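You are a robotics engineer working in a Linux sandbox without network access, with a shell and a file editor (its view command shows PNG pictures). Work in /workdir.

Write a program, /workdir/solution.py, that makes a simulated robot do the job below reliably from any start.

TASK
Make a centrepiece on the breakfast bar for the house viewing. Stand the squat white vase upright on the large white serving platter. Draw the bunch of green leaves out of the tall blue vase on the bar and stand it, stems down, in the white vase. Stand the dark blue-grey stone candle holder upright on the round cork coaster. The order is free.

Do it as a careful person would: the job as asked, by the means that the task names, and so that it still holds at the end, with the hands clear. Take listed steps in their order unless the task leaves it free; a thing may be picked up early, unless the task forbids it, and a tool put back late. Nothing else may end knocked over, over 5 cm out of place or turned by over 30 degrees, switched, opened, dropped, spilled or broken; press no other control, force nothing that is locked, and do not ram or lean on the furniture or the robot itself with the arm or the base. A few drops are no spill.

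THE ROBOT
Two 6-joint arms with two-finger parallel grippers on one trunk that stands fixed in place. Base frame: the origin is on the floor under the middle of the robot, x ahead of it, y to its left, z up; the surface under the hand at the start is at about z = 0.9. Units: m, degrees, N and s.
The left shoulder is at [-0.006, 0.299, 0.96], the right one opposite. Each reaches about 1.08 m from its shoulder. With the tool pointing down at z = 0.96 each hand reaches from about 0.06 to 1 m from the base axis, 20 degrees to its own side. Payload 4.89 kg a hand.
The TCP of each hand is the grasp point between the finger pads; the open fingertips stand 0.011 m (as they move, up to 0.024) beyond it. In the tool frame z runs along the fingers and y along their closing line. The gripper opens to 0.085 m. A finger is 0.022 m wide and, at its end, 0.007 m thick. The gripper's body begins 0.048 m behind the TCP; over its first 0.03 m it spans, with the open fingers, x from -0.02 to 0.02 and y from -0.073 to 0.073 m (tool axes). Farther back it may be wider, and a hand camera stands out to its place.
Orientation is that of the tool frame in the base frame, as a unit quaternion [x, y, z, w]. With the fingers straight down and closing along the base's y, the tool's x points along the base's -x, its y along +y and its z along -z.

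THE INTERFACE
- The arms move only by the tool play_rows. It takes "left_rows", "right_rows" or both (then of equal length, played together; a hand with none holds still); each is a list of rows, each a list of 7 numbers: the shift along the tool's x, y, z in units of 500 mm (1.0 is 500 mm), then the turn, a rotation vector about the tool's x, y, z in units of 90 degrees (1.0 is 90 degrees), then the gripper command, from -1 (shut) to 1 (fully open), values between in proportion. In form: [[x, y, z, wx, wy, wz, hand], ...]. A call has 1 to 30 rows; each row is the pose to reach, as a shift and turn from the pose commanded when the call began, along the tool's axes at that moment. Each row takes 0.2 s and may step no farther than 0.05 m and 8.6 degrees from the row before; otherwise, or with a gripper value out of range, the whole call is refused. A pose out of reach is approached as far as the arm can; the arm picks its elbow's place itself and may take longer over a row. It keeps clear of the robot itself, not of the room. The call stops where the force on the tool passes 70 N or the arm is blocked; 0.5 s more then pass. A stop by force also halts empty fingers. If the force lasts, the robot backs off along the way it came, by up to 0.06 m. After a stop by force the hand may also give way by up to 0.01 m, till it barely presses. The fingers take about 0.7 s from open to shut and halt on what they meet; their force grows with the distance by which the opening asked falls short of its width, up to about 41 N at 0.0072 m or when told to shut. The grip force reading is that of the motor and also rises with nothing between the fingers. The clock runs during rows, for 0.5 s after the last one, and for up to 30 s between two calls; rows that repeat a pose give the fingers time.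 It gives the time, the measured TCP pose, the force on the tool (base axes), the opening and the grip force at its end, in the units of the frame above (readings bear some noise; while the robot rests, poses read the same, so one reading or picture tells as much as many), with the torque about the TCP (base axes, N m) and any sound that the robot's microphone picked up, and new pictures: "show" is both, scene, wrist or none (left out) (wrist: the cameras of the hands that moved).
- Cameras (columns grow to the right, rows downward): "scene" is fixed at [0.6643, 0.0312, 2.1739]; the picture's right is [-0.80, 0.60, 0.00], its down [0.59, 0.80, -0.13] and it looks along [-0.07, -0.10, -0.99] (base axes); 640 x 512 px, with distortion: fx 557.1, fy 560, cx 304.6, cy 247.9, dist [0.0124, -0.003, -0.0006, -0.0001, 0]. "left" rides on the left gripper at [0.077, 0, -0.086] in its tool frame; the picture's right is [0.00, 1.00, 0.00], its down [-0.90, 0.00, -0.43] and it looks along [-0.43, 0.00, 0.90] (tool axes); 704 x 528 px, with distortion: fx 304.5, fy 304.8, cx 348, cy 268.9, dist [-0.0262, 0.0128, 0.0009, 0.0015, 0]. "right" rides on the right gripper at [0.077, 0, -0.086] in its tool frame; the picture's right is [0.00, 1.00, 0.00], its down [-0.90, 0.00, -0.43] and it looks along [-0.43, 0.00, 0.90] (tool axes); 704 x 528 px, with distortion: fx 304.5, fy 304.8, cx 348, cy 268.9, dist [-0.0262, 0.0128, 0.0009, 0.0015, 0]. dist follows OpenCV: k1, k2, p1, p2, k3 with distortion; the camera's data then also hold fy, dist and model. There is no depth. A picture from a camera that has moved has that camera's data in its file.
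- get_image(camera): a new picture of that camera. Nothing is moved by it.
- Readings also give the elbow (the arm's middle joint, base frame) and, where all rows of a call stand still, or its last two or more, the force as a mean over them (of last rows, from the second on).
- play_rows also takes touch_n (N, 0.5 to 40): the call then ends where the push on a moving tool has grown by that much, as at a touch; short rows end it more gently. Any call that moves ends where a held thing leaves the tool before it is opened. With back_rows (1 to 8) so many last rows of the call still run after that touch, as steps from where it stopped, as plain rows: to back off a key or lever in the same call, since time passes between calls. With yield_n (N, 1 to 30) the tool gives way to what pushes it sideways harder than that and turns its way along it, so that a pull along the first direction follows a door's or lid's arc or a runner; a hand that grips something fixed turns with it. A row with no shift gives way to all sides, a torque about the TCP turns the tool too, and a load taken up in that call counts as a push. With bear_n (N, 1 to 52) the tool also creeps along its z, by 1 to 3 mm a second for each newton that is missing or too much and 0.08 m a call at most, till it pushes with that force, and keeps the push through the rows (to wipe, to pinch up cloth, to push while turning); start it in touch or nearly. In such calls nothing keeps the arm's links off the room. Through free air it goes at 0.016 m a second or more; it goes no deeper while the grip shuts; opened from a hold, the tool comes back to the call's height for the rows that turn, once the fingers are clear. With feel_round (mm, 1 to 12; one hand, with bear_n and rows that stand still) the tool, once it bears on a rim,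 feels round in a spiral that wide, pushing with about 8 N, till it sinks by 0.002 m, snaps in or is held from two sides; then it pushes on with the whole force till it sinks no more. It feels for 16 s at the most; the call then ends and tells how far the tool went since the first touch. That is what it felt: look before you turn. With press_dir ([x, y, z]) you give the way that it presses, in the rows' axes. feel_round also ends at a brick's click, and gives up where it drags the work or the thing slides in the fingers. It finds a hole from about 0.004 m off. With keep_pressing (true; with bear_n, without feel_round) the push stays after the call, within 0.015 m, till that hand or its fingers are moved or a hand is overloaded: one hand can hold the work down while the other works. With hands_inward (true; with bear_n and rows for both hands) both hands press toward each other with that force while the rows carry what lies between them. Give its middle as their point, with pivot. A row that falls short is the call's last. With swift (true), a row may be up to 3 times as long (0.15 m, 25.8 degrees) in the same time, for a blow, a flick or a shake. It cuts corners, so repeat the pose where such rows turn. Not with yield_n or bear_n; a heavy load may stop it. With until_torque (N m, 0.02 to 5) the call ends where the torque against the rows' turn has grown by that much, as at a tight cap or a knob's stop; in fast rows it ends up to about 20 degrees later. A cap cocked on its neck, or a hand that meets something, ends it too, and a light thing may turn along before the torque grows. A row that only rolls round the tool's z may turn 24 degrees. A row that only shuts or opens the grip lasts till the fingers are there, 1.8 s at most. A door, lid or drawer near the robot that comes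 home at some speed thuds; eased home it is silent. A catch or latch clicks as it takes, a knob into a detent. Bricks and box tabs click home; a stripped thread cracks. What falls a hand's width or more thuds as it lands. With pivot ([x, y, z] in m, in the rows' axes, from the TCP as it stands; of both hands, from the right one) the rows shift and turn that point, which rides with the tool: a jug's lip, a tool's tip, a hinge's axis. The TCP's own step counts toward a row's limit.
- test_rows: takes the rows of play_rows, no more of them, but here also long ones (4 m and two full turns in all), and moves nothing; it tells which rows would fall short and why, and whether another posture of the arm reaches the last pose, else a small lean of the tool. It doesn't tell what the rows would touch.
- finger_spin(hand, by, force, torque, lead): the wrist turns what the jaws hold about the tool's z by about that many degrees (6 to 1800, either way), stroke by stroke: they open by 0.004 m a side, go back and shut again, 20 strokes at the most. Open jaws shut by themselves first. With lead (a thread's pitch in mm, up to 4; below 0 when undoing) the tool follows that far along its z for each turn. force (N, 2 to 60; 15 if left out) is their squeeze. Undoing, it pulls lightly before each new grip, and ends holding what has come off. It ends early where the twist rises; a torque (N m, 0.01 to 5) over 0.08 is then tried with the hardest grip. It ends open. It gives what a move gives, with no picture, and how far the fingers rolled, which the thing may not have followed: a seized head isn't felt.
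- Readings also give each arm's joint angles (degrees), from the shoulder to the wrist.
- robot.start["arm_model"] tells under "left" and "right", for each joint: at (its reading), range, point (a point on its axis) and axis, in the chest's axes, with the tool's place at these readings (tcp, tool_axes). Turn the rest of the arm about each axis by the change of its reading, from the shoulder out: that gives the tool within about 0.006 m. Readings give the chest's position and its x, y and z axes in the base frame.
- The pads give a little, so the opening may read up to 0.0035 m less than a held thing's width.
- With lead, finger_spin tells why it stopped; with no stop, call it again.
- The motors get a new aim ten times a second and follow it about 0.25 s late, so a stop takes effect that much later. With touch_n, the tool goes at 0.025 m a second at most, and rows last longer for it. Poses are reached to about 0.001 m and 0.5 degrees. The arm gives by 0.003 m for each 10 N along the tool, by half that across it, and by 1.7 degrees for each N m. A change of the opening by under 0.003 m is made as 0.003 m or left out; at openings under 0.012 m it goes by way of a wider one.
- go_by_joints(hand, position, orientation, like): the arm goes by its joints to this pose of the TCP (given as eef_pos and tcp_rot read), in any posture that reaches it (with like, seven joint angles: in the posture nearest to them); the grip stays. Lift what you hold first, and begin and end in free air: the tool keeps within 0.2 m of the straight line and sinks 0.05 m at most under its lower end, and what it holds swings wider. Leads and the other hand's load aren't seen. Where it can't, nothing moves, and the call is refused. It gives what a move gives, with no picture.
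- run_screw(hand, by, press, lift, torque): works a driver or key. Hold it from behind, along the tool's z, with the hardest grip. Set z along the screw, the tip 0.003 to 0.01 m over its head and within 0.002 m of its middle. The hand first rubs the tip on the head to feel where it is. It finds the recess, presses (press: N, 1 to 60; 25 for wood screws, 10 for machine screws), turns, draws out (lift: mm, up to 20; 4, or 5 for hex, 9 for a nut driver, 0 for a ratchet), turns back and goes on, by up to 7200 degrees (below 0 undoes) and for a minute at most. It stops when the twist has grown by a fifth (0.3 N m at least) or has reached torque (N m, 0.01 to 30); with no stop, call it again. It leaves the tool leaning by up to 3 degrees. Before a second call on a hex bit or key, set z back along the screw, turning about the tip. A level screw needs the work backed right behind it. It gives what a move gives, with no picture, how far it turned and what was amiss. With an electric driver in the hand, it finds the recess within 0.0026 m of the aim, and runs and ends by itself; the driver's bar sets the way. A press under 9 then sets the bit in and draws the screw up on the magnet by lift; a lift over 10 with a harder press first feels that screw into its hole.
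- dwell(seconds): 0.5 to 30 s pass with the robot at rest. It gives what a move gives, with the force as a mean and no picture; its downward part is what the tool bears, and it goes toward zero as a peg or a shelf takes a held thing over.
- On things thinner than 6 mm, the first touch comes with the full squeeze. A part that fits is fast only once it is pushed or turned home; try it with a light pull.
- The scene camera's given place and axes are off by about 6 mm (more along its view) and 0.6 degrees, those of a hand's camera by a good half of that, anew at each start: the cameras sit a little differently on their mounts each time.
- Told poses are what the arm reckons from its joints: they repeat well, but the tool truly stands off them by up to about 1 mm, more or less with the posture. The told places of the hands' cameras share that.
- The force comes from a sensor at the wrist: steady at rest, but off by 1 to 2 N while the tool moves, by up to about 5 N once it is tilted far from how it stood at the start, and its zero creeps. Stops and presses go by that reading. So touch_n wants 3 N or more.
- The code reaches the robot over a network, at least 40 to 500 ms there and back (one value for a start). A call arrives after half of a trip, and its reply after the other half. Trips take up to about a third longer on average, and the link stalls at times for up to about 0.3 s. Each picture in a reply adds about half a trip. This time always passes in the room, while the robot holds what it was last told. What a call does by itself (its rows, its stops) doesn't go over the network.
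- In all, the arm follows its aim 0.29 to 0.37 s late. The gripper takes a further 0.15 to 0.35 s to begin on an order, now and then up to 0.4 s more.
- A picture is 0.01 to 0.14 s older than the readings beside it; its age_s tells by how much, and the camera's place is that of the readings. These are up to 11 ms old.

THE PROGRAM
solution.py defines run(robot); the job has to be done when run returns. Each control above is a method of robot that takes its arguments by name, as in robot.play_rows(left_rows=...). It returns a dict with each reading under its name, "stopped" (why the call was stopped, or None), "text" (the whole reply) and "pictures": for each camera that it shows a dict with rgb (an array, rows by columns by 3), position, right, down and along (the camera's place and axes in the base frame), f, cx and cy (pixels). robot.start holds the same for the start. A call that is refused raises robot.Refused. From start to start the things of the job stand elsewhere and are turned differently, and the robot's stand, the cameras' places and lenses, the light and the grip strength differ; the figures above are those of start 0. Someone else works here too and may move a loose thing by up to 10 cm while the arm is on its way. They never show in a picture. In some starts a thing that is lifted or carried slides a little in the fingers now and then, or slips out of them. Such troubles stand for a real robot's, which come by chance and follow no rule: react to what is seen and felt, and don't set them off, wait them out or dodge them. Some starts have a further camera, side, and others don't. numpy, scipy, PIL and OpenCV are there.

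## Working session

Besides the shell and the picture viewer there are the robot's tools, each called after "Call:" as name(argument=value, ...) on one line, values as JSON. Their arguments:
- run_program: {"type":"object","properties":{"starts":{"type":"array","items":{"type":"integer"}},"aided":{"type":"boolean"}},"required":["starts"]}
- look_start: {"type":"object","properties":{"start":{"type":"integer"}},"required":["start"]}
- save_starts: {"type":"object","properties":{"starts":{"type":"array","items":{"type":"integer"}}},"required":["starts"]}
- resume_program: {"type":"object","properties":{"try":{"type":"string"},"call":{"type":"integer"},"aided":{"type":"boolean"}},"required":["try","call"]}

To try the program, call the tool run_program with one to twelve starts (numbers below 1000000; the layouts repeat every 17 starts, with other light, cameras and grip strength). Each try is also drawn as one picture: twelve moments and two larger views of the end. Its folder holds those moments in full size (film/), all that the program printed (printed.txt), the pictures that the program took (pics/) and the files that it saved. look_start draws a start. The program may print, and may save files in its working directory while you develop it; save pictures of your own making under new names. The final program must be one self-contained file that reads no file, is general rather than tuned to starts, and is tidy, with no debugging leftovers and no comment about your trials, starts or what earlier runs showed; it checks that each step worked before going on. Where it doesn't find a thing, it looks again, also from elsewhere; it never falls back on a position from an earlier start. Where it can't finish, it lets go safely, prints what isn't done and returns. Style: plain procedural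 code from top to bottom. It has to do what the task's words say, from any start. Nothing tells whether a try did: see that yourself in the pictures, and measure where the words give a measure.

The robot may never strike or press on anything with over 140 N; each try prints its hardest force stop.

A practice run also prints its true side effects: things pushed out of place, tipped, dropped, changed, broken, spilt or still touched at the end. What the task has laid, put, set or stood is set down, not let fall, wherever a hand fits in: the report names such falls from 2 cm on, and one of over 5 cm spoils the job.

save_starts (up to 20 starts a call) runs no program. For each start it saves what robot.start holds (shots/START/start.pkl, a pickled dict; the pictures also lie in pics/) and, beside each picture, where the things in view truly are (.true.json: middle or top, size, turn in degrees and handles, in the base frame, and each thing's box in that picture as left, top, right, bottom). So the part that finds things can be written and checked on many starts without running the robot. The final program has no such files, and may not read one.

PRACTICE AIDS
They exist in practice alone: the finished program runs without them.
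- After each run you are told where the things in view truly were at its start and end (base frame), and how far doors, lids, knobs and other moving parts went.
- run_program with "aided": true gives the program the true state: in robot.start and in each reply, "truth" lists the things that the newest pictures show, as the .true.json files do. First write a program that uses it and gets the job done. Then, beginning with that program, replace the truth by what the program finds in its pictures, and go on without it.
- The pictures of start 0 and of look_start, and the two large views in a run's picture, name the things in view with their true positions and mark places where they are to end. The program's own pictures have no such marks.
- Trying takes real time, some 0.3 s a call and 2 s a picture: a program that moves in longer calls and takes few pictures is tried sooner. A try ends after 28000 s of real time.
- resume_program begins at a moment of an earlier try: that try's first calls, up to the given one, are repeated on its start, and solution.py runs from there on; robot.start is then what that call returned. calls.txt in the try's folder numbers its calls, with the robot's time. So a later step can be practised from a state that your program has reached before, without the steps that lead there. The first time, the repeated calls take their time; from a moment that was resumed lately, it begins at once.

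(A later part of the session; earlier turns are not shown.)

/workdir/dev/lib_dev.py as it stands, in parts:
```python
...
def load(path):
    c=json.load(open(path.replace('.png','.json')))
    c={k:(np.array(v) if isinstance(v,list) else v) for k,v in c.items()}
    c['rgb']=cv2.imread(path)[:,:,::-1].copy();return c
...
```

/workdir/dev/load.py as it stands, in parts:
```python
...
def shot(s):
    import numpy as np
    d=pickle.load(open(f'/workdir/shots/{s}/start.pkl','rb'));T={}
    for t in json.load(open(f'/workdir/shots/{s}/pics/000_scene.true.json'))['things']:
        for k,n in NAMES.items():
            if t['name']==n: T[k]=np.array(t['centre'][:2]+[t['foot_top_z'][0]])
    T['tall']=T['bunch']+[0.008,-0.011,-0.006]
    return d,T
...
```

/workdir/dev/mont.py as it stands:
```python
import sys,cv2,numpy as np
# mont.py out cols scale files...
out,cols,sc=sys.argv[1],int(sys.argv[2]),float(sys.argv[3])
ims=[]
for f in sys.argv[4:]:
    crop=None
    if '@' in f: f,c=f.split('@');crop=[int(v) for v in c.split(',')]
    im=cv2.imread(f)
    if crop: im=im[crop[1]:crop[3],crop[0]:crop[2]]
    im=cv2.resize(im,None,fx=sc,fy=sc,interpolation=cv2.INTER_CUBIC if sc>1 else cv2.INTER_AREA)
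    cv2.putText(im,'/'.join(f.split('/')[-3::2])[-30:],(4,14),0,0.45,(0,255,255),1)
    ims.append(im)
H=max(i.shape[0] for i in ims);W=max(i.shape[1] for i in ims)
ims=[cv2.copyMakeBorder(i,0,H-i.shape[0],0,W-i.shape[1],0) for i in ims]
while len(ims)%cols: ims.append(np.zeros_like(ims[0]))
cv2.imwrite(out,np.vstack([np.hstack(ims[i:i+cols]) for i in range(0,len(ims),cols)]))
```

```bash
cd /workdir/dev/parts; cat a_head.py b_plan.py c_move.py
```

```text
"""Make a centrepiece: white vase on the platter, candle holder on the coaster, leaves into the white vase."""
import cv2
import numpy as np
from scipy.spatial.transform import Rotation

BAR = 0.9
UP = np.array([0.0, 0.0, 1.0])
SIDE = {"left": 1, "right": -1}
OTHER = {"left": "right", "right": "left"}
UPPER_ARM, FOREARM, WRIST_OFFSET, WRIST_LINK, HAND_LINK = 0.425, 0.392, 0.134, 0.1, 0.242
CAMERA_IN_TOOL = np.array([0.077, 0.0, -0.086])

state = {}


class Trouble(Exception):
    """A step did not go as planned."""


# ---------------------------------------------------------------- geometry and path planning

def norm(v):
    return np.linalg.norm(v, axis=-1)


def unit(v):
    v = np.asarray(v, float)
    return v / np.maximum(norm(v), 1e-9)[..., None]


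def heading(yaw):
    return np.array([np.cos(np.radians(yaw)), np.sin(np.radians(yaw)), 0.0])


def bearing(v):
    return np.degrees(np.arctan2(v[1], v[0]))


def spin(degrees):
    return Rotation.from_euler("z", degrees, degrees=True).as_matrix()


def tool_frame(yaw, pitch):
    """Tool axes with the fingers pointing along yaw, pitch degrees below level, closing level, camera underneath."""
    c, s = np.cos(np.radians(pitch)), np.sin(np.radians(pitch))
    z = c * heading(yaw) - s * UP
    x = -s * heading(yaw) - c * UP
    return np.column_stack([x, np.cross(z, x), z])


def sample_path(poses, step, turn):
    """Positions and orientations along straight legs through the poses, the first one included."""
    places, frames = [poses[0][0][None]], [poses[0][1][None]]
    for (p0, r0), (p1, r1) in zip(poses, poses[1:]):
        twist = Rotation.from_matrix(r0.T @ r1).as_rotvec()
        count = int(max(1, np.ceil(norm(p1 - p0) / step), np.ceil(np.degrees(norm(twist)) / turn)))
        t = np.arange(1, count + 1)[:, None] / count
        places.append(p0 + t * (p1 - p0))
        frames.append(r0 @ Rotation.from_rotvec(t * twist).as_matrix())
    return np.concatenate(places), np.concatenate(frames)


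def solve_arm(hand, places, frames):
    """Joint angles, their least margin to a limit or singularity (degrees) and balls that cover the arm."""
    side, base = SIDE[hand], state["shoulder"][hand]
    x, z = frames[:, :, 0], frames[:, :, 2]
    wrist = places - HAND_LINK * z
    out = wrist - base
    radius = np.maximum(norm(out[:, :2]), WRIST_OFFSET + 1e-6)
    swing = np.arctan2(out[:, 1], out[:, 0]) + side * np.arcsin(WRIST_OFFSET / radius)
    ahead = np.column_stack([np.cos(swing), np.sin(swing), 0 * swing])
    across = np.cross(UP, ahead)
    inward = -side * across
    link = unit(np.cross(z, across))
    knuckle = wrist - WRIST_LINK * link
    r, h = np.sum((knuckle - base) * ahead, 1), knuckle[:, 2] - base[2]
    bend = np.arccos(np.clip((r * r + h * h - UPPER_ARM ** 2 - FOREARM ** 2) / (2 * UPPER_ARM * FOREARM), -1, 1))
    lean = np.arctan2(r, h) - np.arctan2(FOREARM * np.sin(bend), UPPER_ARM + FOREARM * np.cos(bend))
    nod = (lean + bend - np.arctan2(-link[:, 2], np.sum(link * ahead, 1)) + 1.33) % (2 * np.pi) - 1.33
    wag = np.arccos(np.clip(np.sum(z * inward, 1), -1, 1))
    roll = side * np.arctan2(np.sum(np.cross(link, x) * z, 1), -np.sum(link * x, 1))
    q = np.degrees(np.column_stack([-side * swing, lean, bend, nod, wag, roll]))
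    low, high = [-48, -60, 12, -63, 14, -172], [120, 100, 150, 270, 165, 172]
    margin = np.minimum(np.minimum(q - low, high - q).min(1), (radius - 0.18) * 500)
    elbow = base + UPPER_ARM * (np.sin(lean)[:, None] * ahead + np.cos(lean)[:, None] * UP)
    fore_end = knuckle - (WRIST_OFFSET - 0.007) * inward
    balls = [(base + t * (elbow - base) + 0.138 * inward, 0.06) for t in (0.2, 0.4, 0.6, 0.8, 1.0)]
    balls += [(elbow + t * (fore_end - elbow), 0.06 if t in (0, 1) else 0.048) for t in (0, 0.2, 0.4, 0.6, 0.8, 1)]
    balls += [((fore_end + knuckle) / 2, 0.045), (knuckle - 0.015 * link, 0.055), ((knuckle + wrist) / 2, 0.045)]
    balls += [(wrist + along * z, size) for along, size in ((-0.015, 0.055), (0.05, 0.047), (0.1, 0.047), (0.14, 0.045))]
    return q, margin, np.stack([b[0] for b in balls], 1), np.array([b[1] for b in balls])


HAND_BALLS = np.array(
    [[0, s * y, z, r] for s in (-1, 1)
     for y, z, r in ((0.046, 0.003, 0.011), (0.048, -0.018, 0.013), (0.054, -0.04, 0.02), (0.05, -0.068, 0.025))]
    + [[0, 0, -0.073, 0.025], [0.082, 0, -0.096, 0.027], [0.05, 0, -0.11, 0.02], [-0.052, 0, -0.105, 0.022]])


def hand_balls(places, frames, load=None):
    balls = HAND_BALLS if load is None else np.vstack([HAND_BALLS, load])
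    return places[:, None] + np.einsum("nij,bj->nbi", frames, balls[:, :3]), balls[:, 3]


def gap_to_room(centres, radii, posts):
    """Least distance of the balls from upright cylinders (x, y, radius, bottom, top) and from the wall."""
    flat = norm(centres[..., None, :2] - posts[:, :2]) - posts[:, 2]
    high = np.maximum(posts[:, 3] - centres[..., None, 2], centres[..., None, 2] - posts[:, 4])
    gaps = (np.hypot(np.maximum(flat, 0), np.maximum(high, 0)) + np.minimum(np.maximum(flat, high), 0)).min(-1)
    beyond = (centres[..., :2] - state["wall corner"]) * [-1, 1]
    wall = norm(np.maximum(beyond, 0)) + np.minimum(beyond.max(-1), 0)
    return (np.minimum(gaps, wall) - radii).min()


def clearance(hand, poses, posts, load=None):
    """How far arm, hand and load stay from everything along the poses (-1 if out of reach), and the joint margin."""
    places, frames = sample_path(poses, 0.025, 6)
    q, margin, arm, arm_radii = solve_arm(hand, places, frames)
    if margin.min() < 0 or np.abs(np.diff(q, axis=0)).max(initial=0) > 35:
        return -1.0, -1.0
    tool, tool_radii = hand_balls(places, frames, load)
    centres, radii = np.concatenate([arm, tool], 1), np.concatenate([arm_radii, tool_radii])
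    other, other_radii = whole_arm(OTHER[hand])
    own = len(arm_radii) + len(HAND_BALLS)
    return min(gap_to_room(centres, radii, posts),
               (centres[:, :own, 2] - radii[:own]).min() - BAR + 0.02,
               (norm(centres[:, :, None] - other) - radii[:, None] - other_radii).min() - 0.02,
               (norm(centres[:, 14:, None] - arm[:, None, :5]) - radii[14:, None] - arm_radii[:5]).min(),
               (norm(tool[:, :, None] - arm[:, None, 5:11]) - tool_radii[:, None] - arm_radii[5:11]).min() + 0.01,
               ), margin.min()


def whole_arm(hand):
    """Balls that cover the arm as it stands, with its hand and load."""
    place, frame = pose(hand)
    _, _, arm, arm_radii = solve_arm(hand, place[None], frame[None])
    tool, tool_radii = hand_balls(place[None], frame[None], state["load"][hand])
    return np.concatenate([arm[0], tool[0]]), np.concatenate([arm_radii, tool_radii])


def halfway(r0, r1, t=0.5):
    return r0 @ Rotation.from_rotvec(t * Rotation.from_matrix(r0.T @ r1).as_rotvec()).as_matrix()


def find_route(hand, start, goal, posts, load=None, rises=(0, 0.08, 0.16, 0.26), want=0.03):
    """The first of some simple routes that keeps clear, else the one that comes nearest to it, else None."""
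    want = min([want] + [clearance(hand, [end], posts, load)[0] - 0.003 for end in (start, goal)])
    if want < -0.02:
        return None
    detours = [np.zeros(3)] + [size * heading(yaw) for size in (0.07, 0.15, 0.25) for yaw in range(0, 360, 45)]
    best, best_gap = None, min(0.008, want - 0.004)
    for rise in rises:
        ends = [(np.append(p[:2], max(start[0][2], goal[0][2]) + rise), r) for p, r in (start, goal)]
        for detour in detours:
            for along, turned in ((0.5, 0.5), (0, 0), (1, 1), (0.5, 0), (0.5, 1)):
                first, second = ends if rise else (start, goal)
                via = first[0] + along * (second[0] - first[0]) + detour, halfway(start[1], goal[1], turned)
                for route in [[start, via, goal]] + [[start, first, via, second, goal]] * (rise > 0):
                    gap = clearance(hand, route, posts, load)[0]
                    if gap >= want:
                        return route
                    if gap > best_gap:
                        best, best_gap = route, gap
    return best


# ---------------------------------------------------------------- moving

def pose(hand):
    now = state["now"]
    return np.array(now[hand + "_eef_pos"], float), Rotation.from_quat(now[hand + "_tcp_rot"]).as_matrix()


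def opening(hand):
    return state["now"][hand + "_width"]


def play(hand, poses, step=0.04, turn=7, **options):
    """Move through the poses, easing in and out. Returns why the move was stopped, or None."""
    places, frames = sample_path([pose(hand)] + poses, step / 4, turn / 4)
    last, marks = len(places) - 1, [0]
    while marks[-1] < last:
        marks.append(marks[-1] + min(4, len(marks) + 1, max(1, (last - marks[-1] + 1) // 2)))
    for first in range(0, len(marks) - 1, 30):
        p0, r0 = places[marks[first]], frames[marks[first]]
        part = marks[first + 1:first + 31]
        rows = np.column_stack([(places[part] - p0) @ r0 / 0.5,
                                Rotation.from_matrix(r0.T @ frames[part]).as_rotvec() / (np.pi / 2),
                                np.full(len(part), state["grip"][hand])])
        state["now"] = state["robot"].play_rows(**{hand + "_rows": rows.tolist()}, **options)
        if state["now"]["stopped"]:
            return state["now"]["stopped"]
    return None


def move(hand, poses, **options):
    """Move through the poses and make sure that the hand got there."""
    stopped = play(hand, poses, **options)
    if stopped:
        raise Trouble(f"the {hand} hand was stopped: {stopped}")
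    if norm(pose(hand)[0] - poses[-1][0]) > 0.01:
        raise Trouble(f"the {hand} hand fell short")


def set_grip(hand, *commands):
    state["grip"][hand] = commands[-1]
    state["now"] = state["robot"].play_rows(**{hand + "_rows": [[0, 0, 0, 0, 0, 0, c] for c in commands]})


def travel(hand, goal, posts):
    """Take the empty hand to a pose by a clear route."""
    route = find_route(hand, pose(hand), goal, posts)
    if route is None:
        raise Trouble(f"no clear route for the {hand} hand")
    move(hand, route[1:])


def rest_pose(hand):
    """Out of the way, with the hand's camera looking over the bar."""
    return np.array([0.42, 0.38 * SIDE[hand], 1.38]), tool_frame(-20 * SIDE[hand], 68)
```

```bash
cd /workdir/dev/parts; cat d_see.py; cat z_wrap.py; cat ../load.py
```

```text
# ---------------------------------------------------------------- seeing

# Profiles as (radius, height), from the foot up.
SHAPES = {
    "vase": [(0.028, 0), (0.04, 0.015), (0.053, 0.035), (0.057, 0.064), (0.058, 0.107), (0.056, 0.118), (0.025, 0.137),
             (0.025, 0.17), (0.0265, 0.176)],
    "holder": [(0.031, 0), (0.035, 0.009), (0.0345, 0.049), (0.024, 0.063), (0.031, 0.084), (0.034, 0.105), (0.027, 0.124)],
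    "platter": [(0.08, 0), (0.135, 0.021), (0.135, 0.024)],
    "coaster": [(0.05, 0), (0.05, 0.006)],
    "tall vase": [(0.049, 0.04), (0.049, 0.226)],
    "stem": [(0.0065, 0), (0.0065, 0.115)],
}
# Brightness, warmth and greenness against the bare bar: the usual value and its spread.
COLOURS = {
    "vase": ((0.55, -0.46, -0.06), (0.45, 0.2, 0.1)),
    "holder": ((-0.25, -0.55, -0.1), (0.42, 0.22, 0.1)),
    "platter": ((0.65, -0.46, -0.06), (0.45, 0.2, 0.1)),
    "coaster": ((0.45, -0.06, 0.01), (0.3, 0.2, 0.1)),
    "tall vase": ((-0.3, -0.66, -0.12), (0.55, 0.28, 0.1)),
    "leaves": ((-0.15, -0.33, 0.07), (0.6, 0.22, 0.085)),
    "stem": ((-0.25, -0.3, 0.18), (0.6, 0.3, 0.13)),
    "wall": ((0.3, 0.12, 0.06), (0.55, 0.25, 0.12)),
}
MOUTH = 0.021
BAR_AREA = (0.25, -0.55), (1.1, 0.8)


def grid(low, high, step):
    xs, ys = np.meshgrid(np.arange(low[0], high[0] + 1e-9, step), np.arange(low[1], high[1] + 1e-9, step))
    return np.stack([xs, ys, 0 * xs + BAR], -1)


def project(picture, points):
    """Pixels of points; those behind the camera land outside the picture."""
    local = (points - picture["position"]) @ np.array([picture["right"], picture["down"], picture["along"]]).T
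    depth = np.maximum(local[..., 2], 1e-4)
    x, y = np.clip(local[..., 0] / depth, -2, 2), np.clip(local[..., 1] / depth, -2, 2)
    k1, k2, p1, p2, k3 = picture.get("dist", np.zeros(5))
    r = x * x + y * y
    gain = 1 + r * (k1 + r * (k2 + r * k3))
    x, y = x * gain + 2 * p1 * x * y + p2 * (r + 2 * x * x), y * gain + p1 * (r + 2 * y * y) + 2 * p2 * x * y
    return np.stack([picture["cx"] + picture["f"] * x, picture["cy"] + picture.get("fy", picture["f"]) * y], -1)


def sample(image, pixels):
    """The image's values at an array (rows, columns, 2) of pixels; zero outside the picture."""
    return cv2.remap(image, pixels.astype(np.float32), None, cv2.INTER_LINEAR)


def clear_view(picture, camera):
    """1 where the picture is not taken up by the robot, else 0."""
    clear = np.zeros(picture["rgb"].shape[:2], np.float32)
    clear[6:-6, 6:-6] = 1
    for hand in SIDE:
        centres, radii = whole_arm(hand)
        depths = (centres - picture["position"]) @ picture["along"]
        for pixel, radius, depth in zip(project(picture, centres), radii, depths):
            if depth > 0.17:
                cv2.circle(clear, pixel.astype(int).tolist(), int(picture["f"] * radius / depth), 0, -1)
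    if camera in SIDE:
        (place, frame), half = pose(camera), opening(camera) / 2
        boxes = [((-0.02, 0.03), (-0.04, 0.04), (-0.07, -0.055))]
        for side in (-1, 1):
            boxes += [((-0.012, 0.012), (side * half, side * (half + 0.012)), (-0.03, 0.028 - 0.3 * half)),
                      ((-0.018, 0.018), (side * (half - 0.008), side * (half + 0.045)), (-0.07, -0.03))]
        for box in boxes:
            corners = place + np.stack(np.meshgrid(*box), -1).reshape(-1, 3) @ frame.T
            cv2.fillConvexPoly(clear, cv2.convexHull(project(picture, corners).astype(np.int32)), 0)
    return clear


def prepare(picture, camera):
    """Add to a picture its clear part and each pixel's tones: logarithms, so that light and colour cast drop out."""
    clear = clear_view(picture, camera)
    r, g, b = np.moveaxis(np.log(cv2.GaussianBlur(picture["rgb"].astype(np.float32), (0, 0), 1.0) + 10), -1, 0)
    tones = np.stack([(r + g + b) / 3, r - b, g - (r + b) / 2], -1)
    if camera not in state["bar tone"]:
        pixels = project(picture, grid((0.3, -0.35), (0.75, 0.55), 0.01))
        bar = sample(tones, pixels)[sample(clear, pixels) == 1]
        state["bar tone"][camera] = np.median(bar[np.argsort(bar[:, 1])[len(bar) // 2:len(bar) * 9 // 10]], 0)
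    return dict(picture, clear=clear, tones=tones - state["bar tone"][camera], camera=camera)


def likeness(tones, name):
    usual, spread = COLOURS[name]
    return 1 / (1 + np.sum(((tones - usual) / spread) ** 2, -1) ** 3)


def rings(profile, count):
    round_ = np.array([heading(yaw) for yaw in np.arange(count) * 360 / count])
    return np.array([radius * round_ + height * UP for radius, height in profile])


def outline(name, eye, frame=np.eye(3)):
    """Points on the outline of a thing with its foot at the origin, seen from the eye, and the outline's directions."""
    if name == "wall":
        faces = [(side, way) for side, way, toward in (([0, -0.006, 0], -UP, -eye[0]), ([0.006, 0, 0], UP, eye[1])) if toward > 0.05]
        faces = faces or [([0, 0, 0], UP)]
        heights = np.arange(0.03, 0.36, 0.01)[:, None]
        return np.vstack([side + heights * UP for side, _ in faces]), np.repeat([way for _, way in faces], len(heights), 0)
    profile = np.array(SHAPES[name])
    heights = np.union1d(profile[:, 1], np.arange(profile[0, 1], profile[-1, 1], 0.02))
    corners = rings(zip(np.interp(heights, profile[:, 1], profile[:, 0]), heights), 40) @ frame.T
    along = unit(corners.mean((0, 1)) - eye)
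    right = unit(np.cross(along, [0.6, 0.8, 0.01]))
    axes = np.array([right, np.cross(along, right), along])
    local = (corners - eye) @ axes.T
    flat = local[..., :2] / np.maximum(local[..., 2:], 0.02)
    scale = 190 / np.abs(flat).max()
    mask = np.zeros((400, 400), np.uint8)
    for pair in np.concatenate([flat[:-1], flat[1:]], 1):
        cv2.fillConvexPoly(mask, cv2.convexHull(np.round(pair * scale + 200).astype(np.int32)), 1)
    border = (max(cv2.findContours(mask, cv2.RETR_EXTERNAL, cv2.CHAIN_APPROX_NONE)[0], key=len)[:, 0] - 200) / scale
    picked = np.arange(72) * len(border) // 72
    depth = local[..., 2].ravel()[norm(border[picked, None] - flat.reshape(-1, 2)).argmin(1)]
    points = eye + np.column_stack([border[picked], np.ones(72)]) @ axes * depth[:, None]
    ways = unit(border[(picked + 6) % len(border)] - border[picked - 6]) @ axes[:2]
    if name == "vase" and along @ frame[:, 2] < -0.3:
        mouth = rings([(MOUTH, profile[-1, 1])], 16)[0]
        points, ways = np.vstack([points, mouth @ frame.T]), np.vstack([ways, unit(np.cross(mouth, UP)) @ frame.T])
    return points, ways


def evidence(picture, name, points, ways, slack):
    """For each of many outlines: above 0 where the picture shows it within the slack, below where it does not."""
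    pixels = project(picture, points)
    middle = len(points) // 2
    along = unit(project(picture, points[middle] + 0.001 * ways) - pixels[middle])
    outward = along[:, ::-1] * [-1, 1]
    width = max(1.5, max(slack, 0.0015) * picture["f"] / norm(points[middle].mean(0) - picture["position"]))
    inner, outer, ahead, behind, deep = (sample(picture["tones"], pixels + step) for step in (
        -width * outward, width * outward, width * along, -width * along, -(width + 2) * outward))
    edge = np.maximum(norm(inner - outer) - 0.7 * norm(ahead - behind), 0)
    clear = sample(picture["clear"], pixels)
    alike = (likeness(deep, name) * clear).sum(1) / (clear.sum(1) + 1e-6)
    return ((edge / (edge + 0.08) * alike[:, None] - 0.3) * clear).mean(1)


def scan(picture, name, feet, slack):
    """The evidence for the thing standing at each of the places."""
    flat = feet.reshape(-1, 3)
    scores = np.zeros(len(flat))
    cells = np.round(flat[:, :2] / (0.2 * norm(flat.mean(0) - picture["position"]))) @ [1000, 1]
    for cell in np.unique(cells):
        part = flat[cells == cell]
        points, ways = outline(name, picture["position"] - part.mean(0))
        scores[cells == cell] = evidence(picture, name, part[:, None] + points, ways, slack)
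    return scores.reshape(feet.shape[:-1])


def settle(score, spread, rounds=6):
    """The small change, within about the spread, that scores best, and that score. score takes changes and a slack."""
    random = np.random.default_rng(0)
    best = np.zeros(len(spread))
    for shrink in 0.6 ** np.arange(rounds):
        changes = best + random.normal(size=(100 * len(spread), len(spread))) * spread * shrink
        scores = score(changes, 0.4 * spread[0] * shrink)
        best = changes[np.argsort(scores)[-8:]].mean(0)
    return best, scores.max()


def fit(picture, name, foot, reach):
    """Where near the foot the thing stands in this picture, and how well that fits."""
    points, ways = outline(name, picture["position"] - foot)
    flat = np.eye(3)[:2]
    shift, quality = settle(
        lambda shifts, slack: evidence(picture, name, (foot + shifts @ flat)[:, None] + points, ways, slack),
        np.full(2, reach))
    return foot + shift @ flat, quality


def doubt(picture, place):
    """By how much a place that is read from this picture may be off."""
    return 0.003 + 0.012 * norm(place - picture["position"])


def locate(name, pictures, low, high):
    """The place between two corners where the pictures agree best that the thing stands, and how well it fits."""
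    step = 0.008
    feet = grid(low, high, step)
    feet[..., 2] = floor_under(feet, name)
    scores = [scan(picture, name, feet, 0.6 * step) for picture in pictures]
    spans = [int(round(doubt(picture, feet.mean((0, 1))) / step)) for picture in pictures]
    total = sum(cv2.dilate(score, np.ones((2 * span + 1,) * 2, np.uint8)) for score, span in zip(scores, spans))
    rough = feet.reshape(-1, 3)[total.argmax()]
    state['dbg']=(feet,total)
    places, weights, quality = [], [], 0
    for picture, score, span in zip(pictures, scores, spans):
        near = np.abs(feet - rough).max(-1) < (span + 0.5) * step
        place, fitness = fit(picture, name, feet[near][score[near].argmax()], 0.004)
        places.append(place)
        weights.append(max(fitness - 0.03, 1e-6) / doubt(picture, place) ** 2)
        quality += fitness
        state.setdefault('fits',[]).append((place,fitness))
    return np.average(places, 0, weights), quality


def floor_under(feet, name):
    return BAR


def find_foliage(pictures):
    """Where the middle of the foliage is, at any height, and how clearly it shows."""
    centres = np.vstack([grid(*BAR_AREA, 0.01) + height * UP for height in np.arange(0.05, 0.6, 0.015)])
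    total = 0
    for picture in pictures:
        light = picture["tones"][..., 0]
        rough = cv2.GaussianBlur(np.abs(light - cv2.GaussianBlur(light, (0, 0), 4)), (0, 0), 3)
        leafy = likeness(cv2.GaussianBlur(picture["tones"], (0, 0), 2), "leaves") * np.clip(rough / 0.03 - 0.6, 0, 1)
        blur = 0.05 * picture["f"] / norm(np.append(np.mean(BAR_AREA, 0), BAR + 0.2) - picture["position"])
        leafy = cv2.GaussianBlur((leafy * picture["clear"]).astype(np.float32), (0, 0), blur)
        total = total + np.sqrt(sample(leafy, project(picture, centres)))
    return centres.reshape(-1, 3)[total.argmax()], total.max()


def sight_stem(picture, middle):
    """Find the bare stem near an expected middle. Returns its foot and axis as seen square on, and how well it fits."""
    depth = unit((middle - picture["position"]) * [1, 1, 0])
    plane = np.array([np.cross(UP, depth), UP])
    shifts = grid((-0.15, -0.07), (0.15, 0.09), 0.005)[..., :2].reshape(-1, 2) @ plane
    best = (-np.inf,)
    for lean in np.radians(np.arange(-42, 43, 6)):
        frame = Rotation.from_rotvec(lean * depth).as_matrix()
        points, ways = outline("stem", picture["position"] - middle, frame)
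        scores = evidence(picture, "stem", (middle + shifts)[:, None] + points - 0.0575 * frame[:, 2], ways, 0.003)
        if scores.max() > best[0]:
            best = scores.max(), middle + shifts[scores.argmax()], frame[:, 2], points - 0.0575 * frame[:, 2], ways
    _, middle, axis, points, ways = best

    def moved(changes, points):
        turns = Rotation.from_rotvec(changes[:, 2:] * depth).as_matrix()
        return (middle + changes[:, :2] @ plane)[:, None] + np.einsum("nij,pj->npi", turns, points)

    change, quality = settle(lambda changes, slack: evidence(picture, "stem", moved(changes, points), ways, slack),
                             np.array([0.003, 0.006, 0.06]))
    foot, top = moved(change[None], np.array([-0.0575 * axis, 0.0575 * axis]))[0]
    return foot, unit(top - foot), quality

import time as _time, pickle as _pickle, traceback as _tb
_LOG=open('log.txt','w')
def log(*a): print(*a,file=_LOG,flush=True)
_KEEP=('squat vase','stone candle holder','serving platter','coaster','leaf bunch','tall vase','tealight')
class _Proxy:
    def __init__(s,r): s.r=r;s.start=r.start;s.Refused=r.Refused;s.n=0;s.t={};s.all={};s.note(r.start)
    def note(s,r):
        s.all[s.n]={k:v for k,v in r.items() if k not in ('pictures',)}
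        for t in r.get('truth',[]):
            if 'centre' in t and t['name'] in _KEEP:
                v=(t['centre'],t.get('yaw'),t.get('tilt'))
                if s.t.get(t['name'])!=v: s.t[t['name']]=v;log('      true',t['name'],*v,t['foot_top_z'][0])
    def __getattr__(s,name):
        def f(**k):
            s.n+=1
            try: r=getattr(s.r,name)(**k)
            except Exception as e: log(s.n,name,'EXC',e);raise
            h=k.get('hand') or ('left' if 'left_rows' in k else 'right' if 'right_rows' in k else None)
            if name=='get_image': log(s.n,name,k['camera'])
            elif h and h+'_eef_pos' in r:
                extra=[l for l in r['text'].split('\n') if not l.startswith(('left','right','time','chest'))]
                log(s.n,round(r['time_s'],1),name[:4],h,len(k.get(h+'_rows',[])),r[h+'_eef_pos'],'F',r[h+'_ft_force'],'w',r[h+'_width'],r[h+'_grip_force'],k.get('show',''),'touch' if 'touch_n' in k else '',' '.join(extra)[:100])
            else: log(s.n,name,r.get('time_s'),r.get('left_ft_force'),r.get('right_ft_force'))
            s.note(r)
            return r
        return f
_run=run
def run(robot):
    p=_Proxy(robot)
    try: _run(p)
    except Exception: log(_tb.format_exc());print('CRASH')
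    _pickle.dump(p.all,open('replies.pkl','wb'))
    log('cpu',_time.process_time())
import pickle,json,glob,sys,time
def parts(*ns): return ''.join(open(f'/workdir/dev/parts/{n}.py').read() for n in ns)
NAMES={'vase':'squat vase','holder':'stone candle holder','platter':'serving platter','coaster':'coaster','bunch':'leaf bunch','tall':'tall vase'}
def shot(s):
    import numpy as np
    d=pickle.load(open(f'/workdir/shots/{s}/start.pkl','rb'));T={}
    for t in json.load(open(f'/workdir/shots/{s}/pics/000_scene.true.json'))['things']:
        for k,n in NAMES.items():
            if t['name']==n: T[k]=np.array(t['centre'][:2]+[t['foot_top_z'][0]])
    T['tall']=T['bunch']+[0.008,-0.011,-0.006]
    return d,T
def pic(png):
    import numpy as np,cv2
    c=json.load(open(png[:-4]+'.json'))
    c={k:(np.array(v,float) if isinstance(v,list) else v) for k,v in c.items()}
    c['rgb']=cv2.imread(png)[:,:,::-1].copy();c['file']=png;c['name']=png[:-4].split('_')[-1]
    return c
def run_pics(run):
    """[(png, call, truth{name:(centre,yaw,tilt,foot z)}, widths)] from log.txt"""
    import re,numpy as np
    files=sorted(glob.glob(f'/workdir/runs/{run}/pics/*.png'));out=[];T={};W={'left':0.085,'right':0.085};pend=[];call=0;i=3
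    files=[f for f in files if 'side' not in f];pend=[(f,0) for f in files[:3]]
    def flush():
        for f,c in pend: out.append((f,c,dict(T),dict(W)))
        pend.clear()
    for l in open(f'/workdir/runs/{run}/log.txt'):
        m=re.match(r'\s+true (.*) (\[.*\]) (\S+) (\S+) (\S+)',l)
        if m:
            for k,n in NAMES.items():
                if n==m[1]: T[k]=(np.array(eval(m[2])),eval(m[3]),eval(m[4]),float(m[5]))
            continue
        m=re.match(r'(\d+) ',l)
        if not m: continue
        flush();call=int(m[1])
        w=re.search(r'(left|right) \d+ \[.* w (\S+) ',l)
        if w: W[w[1]]=float(w[2])
        n=1 if ('get_image' in l or ' wrist ' in l) else 2 if ' both ' in l else 3 if ' both3 ' in l else 0
        pend+=[(f,call) for f in files[i:i+n]];i+=n
    flush()
    assert len(files)-2<=i<=len(files),(run,i,len(files))
    return out
def base(t):
    import numpy as np
    return np.array([t[0][0],t[0][1],t[3]])
def replay(run,G,want=lambda f,c:True):
    """yields prepared pictures of a run that has replies.pkl, with truth"""
    import numpy as np
    R=pickle.load(open(f'/workdir/runs/{run}/replies.pkl','rb'));d=R[0];st=G['state']
    st.update(shoulder={h:np.array(d['chest position'])+d['arm_model'][h]['point'][0] for h in ('left','right')},load={'left':None,'right':None});st['bar tone']={}
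    for f,c,T,W in run_pics(run):
        if c>0 and not want(f,c): continue
        st['now']=R[max(k for k in R if k<=c and 'left_eef_pos' in R[k])]
        p=pic(f);p=G['prepare'](p,p['name'])
        if want(f,c): yield p,c,T,W
```

```bash
cd /workdir/dev/parts; cat x_aided.py; cat ../t12.py; cat ../lg.sh
```

```text
NAMES={'vase':'squat vase','holder':'stone candle holder','platter':'serving platter','coaster':'coaster','bunch':'leaf bunch','tall':'tall vase'}
POSTS={'vase':[(0.059,0,0.105),(0.045,0,0.12),(0.028,0,0.176)],'holder':[(0.038,0,0.124)],'platter':[(0.135,0,0.024)],'tall':[(0.05,0,0.226)],'coaster':[(0.05,0,0.006)]}
BALLS={'vase':[(0.055,0.055),(0.07,0.059),(0.15,0.029)],'holder':[(0.035,0.038),(0.09,0.036)]}
GRIP={'vase':0.16,'holder':0.097}
def see():
    r=state['robot'].get_image(camera='scene')
    for t in r['truth']:
        for k,n in NAMES.items():
            if t['name']==n and 'centre' in t: state['at'][k]=np.array(t['centre'][:2]+[t['foot_top_z'][0]]);state['t'][k]=t
def posts(*skip):
    out=[(-0.1,0,0.03,0,3)]
    for k,p in state['at'].items():
        if k in skip: continue
        if k=='bunch': out+=[(p[0]+0.005,p[1]-0.005,0.07,p[2]+0.22,p[2]+0.245),(p[0]+0.005,p[1]-0.005,0.098,p[2]+0.245,p[2]+0.37)]
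        else: out+=[(p[0],p[1],r,p[2]+a,p[2]+b) for r,a,b in POSTS[k]]
    return np.array(out)
def back(ps,d): return ps[0]-d*ps[1][:,2],ps[1]
def raised(ps,d): return ps[0]+d*UP,ps[1]
def score(g,m): return min(g,0.04)/0.01+min(m,30)/10
def out_of(g): return g[0]+0.035*UP-0.05*unit(g[1][:,2]*[1,1,0]),g[1]
def plan(name,target):
    at=state['at'];P=posts(name);P2=posts(name,target)
    options=[]
    for hand in ['left','right']:
        for pitch in (30,37,45,55):
            picks=[];puts=[]
            for yaw in range(-180,180,10):
                g=(at[name]+GRIP[name]*UP,tool_frame(yaw,pitch))
                gap,m=clearance(hand,[back(g,0.12),g,raised(g,0.012),out_of(g)],P)
                if gap>0.004: picks.append((score(gap,m),yaw,g,gap))
                g=(np.append(at[target][:2],BAR+0.006+GRIP[name]),tool_frame(yaw,pitch))
                gap,m=clearance(hand,[raised(g,0.03),g,back(g,0.12)],P2)
                if gap>0.004: puts.append((score(gap,m),yaw,g,gap))
            for a in picks:
                for b in puts:
                    options.append((min(a[0],b[0])+0.3*(a[0]+b[0])-abs((a[1]-b[1]+180)%360-180)/100-abs(pitch-45)/30,hand,pitch,a,b))
    options.sort(key=lambda o:-o[0])
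    for sc,hand,pitch,a,b in options[:8]:
        g,e=a[2],b[2]
        load=np.array([[*(g[1].T@((h-GRIP[name])*UP)),r] for h,r in BALLS[name]])
        route=find_route(hand,out_of(g),raised(e,0.03),posts(name,'platter','coaster'),load,rises=(0,))
        if route: return hand,pitch,a,b,route
def carry(name,target):
    see();at=state['at']
    if state['t'][name].get('tilt',0)>10: raise Trouble('tipped')
    pl=plan(name,target)
    if not pl: raise Trouble('no plan')
    hand,pitch,a,b,route=pl;g,e=a[2],b[2]
    log('plan',name,hand,pitch,a[1],round(a[3],3),b[1],round(b[3],3),route[1][0].round(2))
    travel(hand,back(g,0.12),posts())
    state['robot'].get_image(camera=hand)
    old=at[name].copy();oldt=at[target].copy();see()
    if norm(old-at[name])>0.003 or norm(oldt-at[target])>0.01:
        log('MOVED');state['robot'].dwell(seconds=4);return carry(name,target)
    move(hand,[back(g,0.06)],step=0.025,show='wrist')
    move(hand,[g],step=0.02)
    set_grip(hand,-1,-1)
    try:
        move(hand,[raised(g,0.012),out_of(g)],step=0.015,show='wrist')
        move(hand,route[1:],step=0.025,turn=5,show='wrist')
        old=at[target].copy();see()
        if norm(old-at[target])>0.005: log('TMOVED');state['robot'].dwell(seconds=4);see()
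        e=(np.append(at[target][:2],e[0][2]),e[1])
        move(hand,[raised(e,0.02)],step=0.02,show='wrist')
    except Trouble as t:
        log('SLIP',t);set_grip(hand,1,1);move(hand,[back(raised(pose(hand),0.05),0.08)],show='wrist');return carry(name,target)
    play(hand,[raised(e,-0.012)],step=0.01,touch_n=3)
    set_grip(hand,1,1)
    move(hand,[back(pose(hand),0.12)],step=0.025,show='wrist')
    travel(hand,rest_pose(hand,False),posts());state['robot'].get_image(camera=hand)
    see()
def run(robot):
    d=robot.start
    state.update(robot=robot,now=d,shoulder={h:np.array(d['chest position'])+d['arm_model'][h]['point'][0] for h in SIDE},load={'left':None,'right':None},grip={'left':1,'right':1},at={},t={})
    see()
    at=state['at']
    at['tall']=at['bunch']+[0.008,-0.011,-0.006]
    state['wall corner']=at['tall'][:2]+[0.077,0.156]
    try:
        for h in SIDE: travel(h,rest_pose(h,False),posts());robot.get_image(camera=h)
        see()
        pl=plan('holder','coaster')
        if pl and min(pl[2][3],pl[3][3])>0.015: carry('holder','coaster');carry('vase','platter')
        else:
            carry('vase','platter')
            if plan('holder','coaster'): carry('holder','coaster')
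            else: log('NOHOLDER')
        change_posture('right',True)
        R=tool_frame(-15,0,True);g=(at['tall']+0.241*UP,R)
        travel('right',back(g,0.17),posts())
        state['robot'].get_image(camera='right');see()
        move('right',[back(g,0.09)],show='wrist')
        play('right',[back(g,0.02)],touch_n=3)
        set_grip('right',-1,-1,-1)
        g=pose('right')
        move('right',[raised(g,0.03)],step=0.02,show='wrist')
        move('right',[(g[0]+[-0.02,0,0.15],R),(g[0]+[-0.02,0,0.26],R)],step=0.02,show='wrist')
        robot.get_image(camera='left')
        see()
        yaw=bearing(at['vase']-state['shoulder']['right'])-10
        R=tool_frame(yaw,0,True);e=(np.append(at['vase'][:2],1.36)-0.03*R[:,2],R)
        move('right',[(g[0]+[-0.1,0.05,0.26],g[1]),raised(e,0.04),e],step=0.025,turn=5,show='both')
        see();state['load']['right']=np.array([[0.06,0,0.03,0.1],[-0.05,0,0.03,0.05],[-0.15,0,0.03,0.03]])
        mouth=at['vase']+0.176*UP
        views=[]
        for yaw in range(-170,30,10):
            R=tool_frame(yaw,35);v=(mouth+0.12*UP-0.28*heading(yaw)-R@CAMERA_IN_TOOL,R)
            gap,m=clearance('left',[v],posts())
            if gap>0.015: views.append((score(gap,m),yaw,v))
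        pairs=sorted([(min(a[0],b[0])-abs(abs(a[1]-b[1])-70)/30,a[1],b[1],a[2],b[2]) for a in views for b in views if 50<=a[1]-b[1]<=100],key=lambda o:-o[0])
        log('views',[(round(v[0],1),v[1]) for v in views],pairs[0][1:3])
        for v in pairs[0][3:]:
            travel('left',v,posts());state['robot'].get_image(camera='left')
    except Trouble as e: log('TROUBLE',e);state['robot'].dwell(seconds=2);see();state['robot'].get_image(camera='left');state['robot'].get_image(camera='right')
import sys,os; sys.path.insert(0,'/workdir/dev')
from load import *
exec(parts('a_head','b_plan','c_move','d_see'))
ims=[]
for run in ['010_start0','010_start1','010_start8','010_start14','008_start0','008_start1','008_start8']:
    A=list(replay(run,globals(),lambda f,c:c in(3,5,6) or c>55));P=[a[0] for a in A[:3]];T=A[0][2];tall=base(T['bunch'])+[0.008,-0.011,-0.006]
    f,q=find_foliage(P);state['fits']=[];b,qb=locate('tall vase',P,f[:2]-0.04,f[:2]+0.04)
    o=f"{run} leaves {((f-tall)*1000).round()} {q:.2f} tall {((b-tall)*1000).round()[:2]} {[round(x[1],2) for x in state['fits']]}"
    state['fits']=[];w,qw=locate('wall',P,*BAR_AREA);feet,tot=state['dbg'];W=tall+[0.077,0.156,0];far=norm(feet-W)>0.04
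    print(o,'wall',((w-W)*1000).round()[:2],[round(x[1],2) for x in state['fits']],f"{tot[~far].max():.2f}/{tot[far].max():.2f}")
    if run[:3]=='010' and run!='010_start1':
        for p,c,T,_ in [a for a in A if a[0]['name']=='left'][-2:]:
            foot,axis,q=sight_stem(p,base(T['vase'])+0.27*UP);px=project(p,np.array([foot+t*axis for t in np.linspace(0,0.09,7)]))
            v,qv=fit(p,'vase',base(T['vase']),0.005)
            print('   stem',foot.round(3),axis.round(2),round(q,2),np.median(sample(p['tones'],px[None])[0],0).round(2),'vase',((v-base(T['vase']))*1000).round(),round(qv,2))
            im=p['rgb'][:,:,::-1].copy()
            for u in px: cv2.circle(im,tuple(u.round().astype(int).tolist()),1,(0,0,255),-1)
            ims.append(im[120:440,200:500])
cv2.imwrite('dev/m.png',np.hstack(ims))
#!/bin/bash
# lg.sh run_folder [from_call [count]]
awk -v a="${2:-0}" '($1+0>=a && $1 ~ /^[0-9]+$/){f=1} f||a==0' /workdir/runs/$1/log.txt | grep -v get_image | sed 's/ *true /  T /;s/stone candle //;s/squat //;s/serving //;s/leaf //;s/ play / /;s/, / /g;s/stopped in row [0-9]* ([a-z]* hand): /STOP /;s/the force on the tool changed.*/touch/;s/; the commanded.*//' | cut -c1-${W:-150} | head -n ${3:-200}
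```

```bash
cd /workdir; ls runs | tr '\n' ' '; ls runs/010_start0/pics | grep png | tr '\n' ' '; python3 dev/mont.py dev/m.png 3 0.8 $(ls runs/010_start0/pics/*.png | head -6)
```

```text
002_start4 003_start4 004_start1 004_start2 004_start3 004_start4 004_start5 004_start6 005_start0 005_start11 006_start1 006_start10 006_start12 006_start14 006_start2 006_start3 006_start5 006_start7 006_start8 006_start9 007_start14 007_start15 007_start18 007_start19 007_start20 007_start22 007_start24 007_start25 007_start26 007_start27 007_start29 007_start31 008_start0 008_start1 008_start8 009_start1 010_start0 010_start1 010_start14 010_start8 011_start1 011_start2 011_start3 011_start4 011_start5 012_start0 012_start1 012_start10 012_start13 012_start16 012_start2 012_start3 012_start4 012_start5 012_start6 012_start7 012_start9 000_left.png 000_right.png 000_scene.png 001_scene.png 003_left.png 006_right.png 007_scene.png 008_scene.png 010_right.png 011_scene.png 013_scene.png 015_right.png 016_scene.png 017_right.png 021_right.png 022_right.png 025_right.png 026_scene.png 028_right.png 029_scene.png 030_right.png 034_right.png 035_right.png 037_scene.png 038_right.png 042_right.png 045_right.png 046_scene.png 047_scene.png 049_right.png 051_scene.png 052_right.png 056_right.png 057_right.png 059_scene.png 060_right.png 064_right.png 067_right.png 068_scene.png 074_right.png 075_scene.png 076_right.png 080_right.png 081_right.png 082_left.png 083_scene.png 084_right.png 084_scene.png 085_scene.png 087_left.png 090_left.png 
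```

View /workdir/dev/m.png

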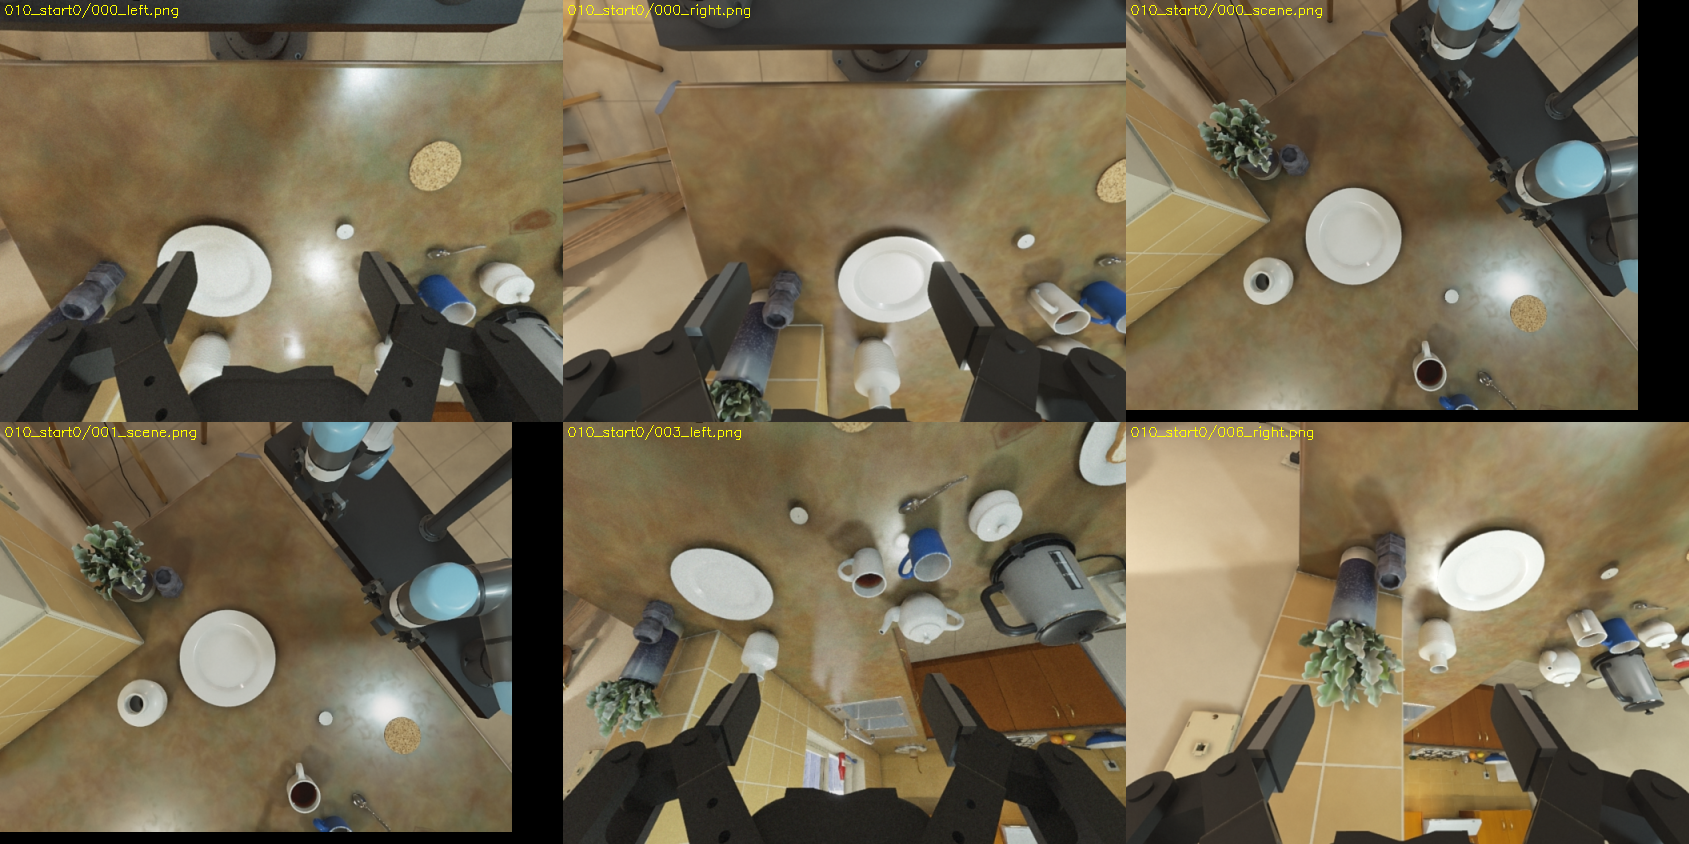

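```bash
cd /workdir; cat > dev/t16.py <<'E'
import sys; sys.path.insert(0,'/workdir/dev')
from load import *
import numpy as np
from collections import defaultdict
D=defaultdict(list)
for s in range(17):
    d,T=shot(s);seen={}
    for f in glob.glob(f'shots/{s}/pics/*.true.json'):
        for t in json.load(open(f))['things']:
            if 'centre' in t: seen[t['name']]=t
    for n,t in seen.items(): D[n].append(t['centre'][:2]+list(np.array(t['centre'][:2])-T['tall'][:2])+[t['foot_top_z'][1]]+[max(t['size'][:2])])
    print(s,{k:v[:2].round(2).tolist() for k,v in T.items() if k!='bunch'})
for n,v in D.items():
    v=np.array(v)
    if v[:,4].max()>0.89 and v[:,0].min()<1.2: print(f'{n[:22]:22}',len(v),v.min(0)[:4].round(2),v.max(0)[:4].round(2),v.max(0)[4:].round(2))
E
python3 dev/t16.py
```

```text
0 {'holder': [0.68, -0.32], 'coaster': [0.42, 0.4], 'vase': [0.92, -0.09], 'platter': [0.68, -0.06], 'tall': [0.76, -0.38]}
1 {'holder': [0.68, -0.27], 'coaster': [0.39, 0.5], 'vase': [0.65, -0.02], 'platter': [0.38, 0.02], 'tall': [0.76, -0.33]}
2 {'holder': [0.73, -0.27], 'coaster': [0.56, 0.42], 'vase': [0.77, -0.1], 'platter': [0.49, -0.07], 'tall': [0.81, -0.33]}
3 {'holder': [0.68, -0.27], 'coaster': [0.5, 0.5], 'vase': [0.86, -0.02], 'platter': [0.43, -0.02], 'tall': [0.76, -0.33]}
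4 {'holder': [0.68, -0.22], 'coaster': [0.46, 0.4], 'vase': [0.74, 0.02], 'platter': [0.46, 0.0], 'tall': [0.76, -0.28]}
5 {'holder': [0.68, -0.22], 'coaster': [0.37, 0.41], 'vase': [0.74, -0.03], 'platter': [0.45, -0.01], 'tall': [0.76, -0.28]}
6 {'holder': [0.73, -0.27], 'coaster': [0.5, 0.29], 'vase': [0.92, 0.02], 'platter': [0.61, -0.06], 'tall': [0.81, -0.33]}
7 {'holder': [0.68, -0.22], 'coaster': [0.44, 0.6], 'vase': [0.85, -0.03], 'platter': [0.5, 0.08], 'tall': [0.76, -0.28]}
8 {'holder': [0.68, -0.22], 'coaster': [0.46, 0.62], 'vase': [0.77, -0.14], 'platter': [0.71, 0.15], 'tall': [0.76, -0.28]}
9 {'holder': [0.73, -0.27], 'coaster': [0.63, 0.19], 'vase': [0.77, -0.03], 'platter': [0.41, 0.13], 'tall': [0.81, -0.33]}
10 {'holder': [0.68, -0.22], 'coaster': [0.45, 0.55], 'vase': [0.66, 0.04], 'platter': [0.38, 0.15], 'tall': [0.76, -0.28]}
11 {'holder': [0.68, -0.32], 'coaster': [0.41, 0.39], 'vase': [0.77, -0.24], 'platter': [0.7, 0.03], 'tall': [0.76, -0.38]}
12 {'holder': [0.68, -0.32], 'coaster': [0.44, 0.48], 'vase': [0.77, -0.24], 'platter': [0.59, 0.02], 'tall': [0.76, -0.38]}
13 {'holder': [0.73, -0.27], 'coaster': [0.52, 0.34], 'vase': [0.89, -0.08], 'platter': [0.45, -0.1], 'tall': [0.81, -0.33]}
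14 {'holder': [0.73, -0.27], 'coaster': [0.52, 0.56], 'vase': [0.94, -0.1], 'platter': [0.43, 0.04], 'tall': [0.81, -0.33]}
15 {'holder': [0.68, -0.27], 'coaster': [0.43, 0.45], 'vase': [0.95, -0.12], 'platter': [0.44, -0.04], 'tall': [0.76, -0.33]}
16 {'holder': [0.68, -0.32], 'coaster': [0.46, 0.44], 'vase': [0.78, -0.16], 'platter': [0.45, 0.01], 'tall': [0.76, -0.38]}
stone candle holder    17 [ 0.68 -0.32 -0.07  0.06] [ 0.73 -0.22 -0.07  0.06] [1.02 0.08]
coaster                17 [ 0.37  0.19 -0.38  0.52] [ 0.63  0.62 -0.18  0.9 ] [0.91 0.1 ]
squat vase             17 [ 0.65 -0.24 -0.11  0.14] [0.95 0.04 0.2  0.35] [1.08 0.12]
serving platter        17 [ 0.38 -0.1  -0.4   0.23] [ 0.71  0.15 -0.05  0.46] [0.92 0.27]
leaf bunch             17 [ 0.75 -0.37 -0.01  0.01] [ 0.8  -0.27 -0.01  0.01] [1.28 0.2 ]
tealight               4 [ 0.56  0.24 -0.2   0.62] [ 0.56  0.24 -0.2   0.62] [0.92 0.04]
```

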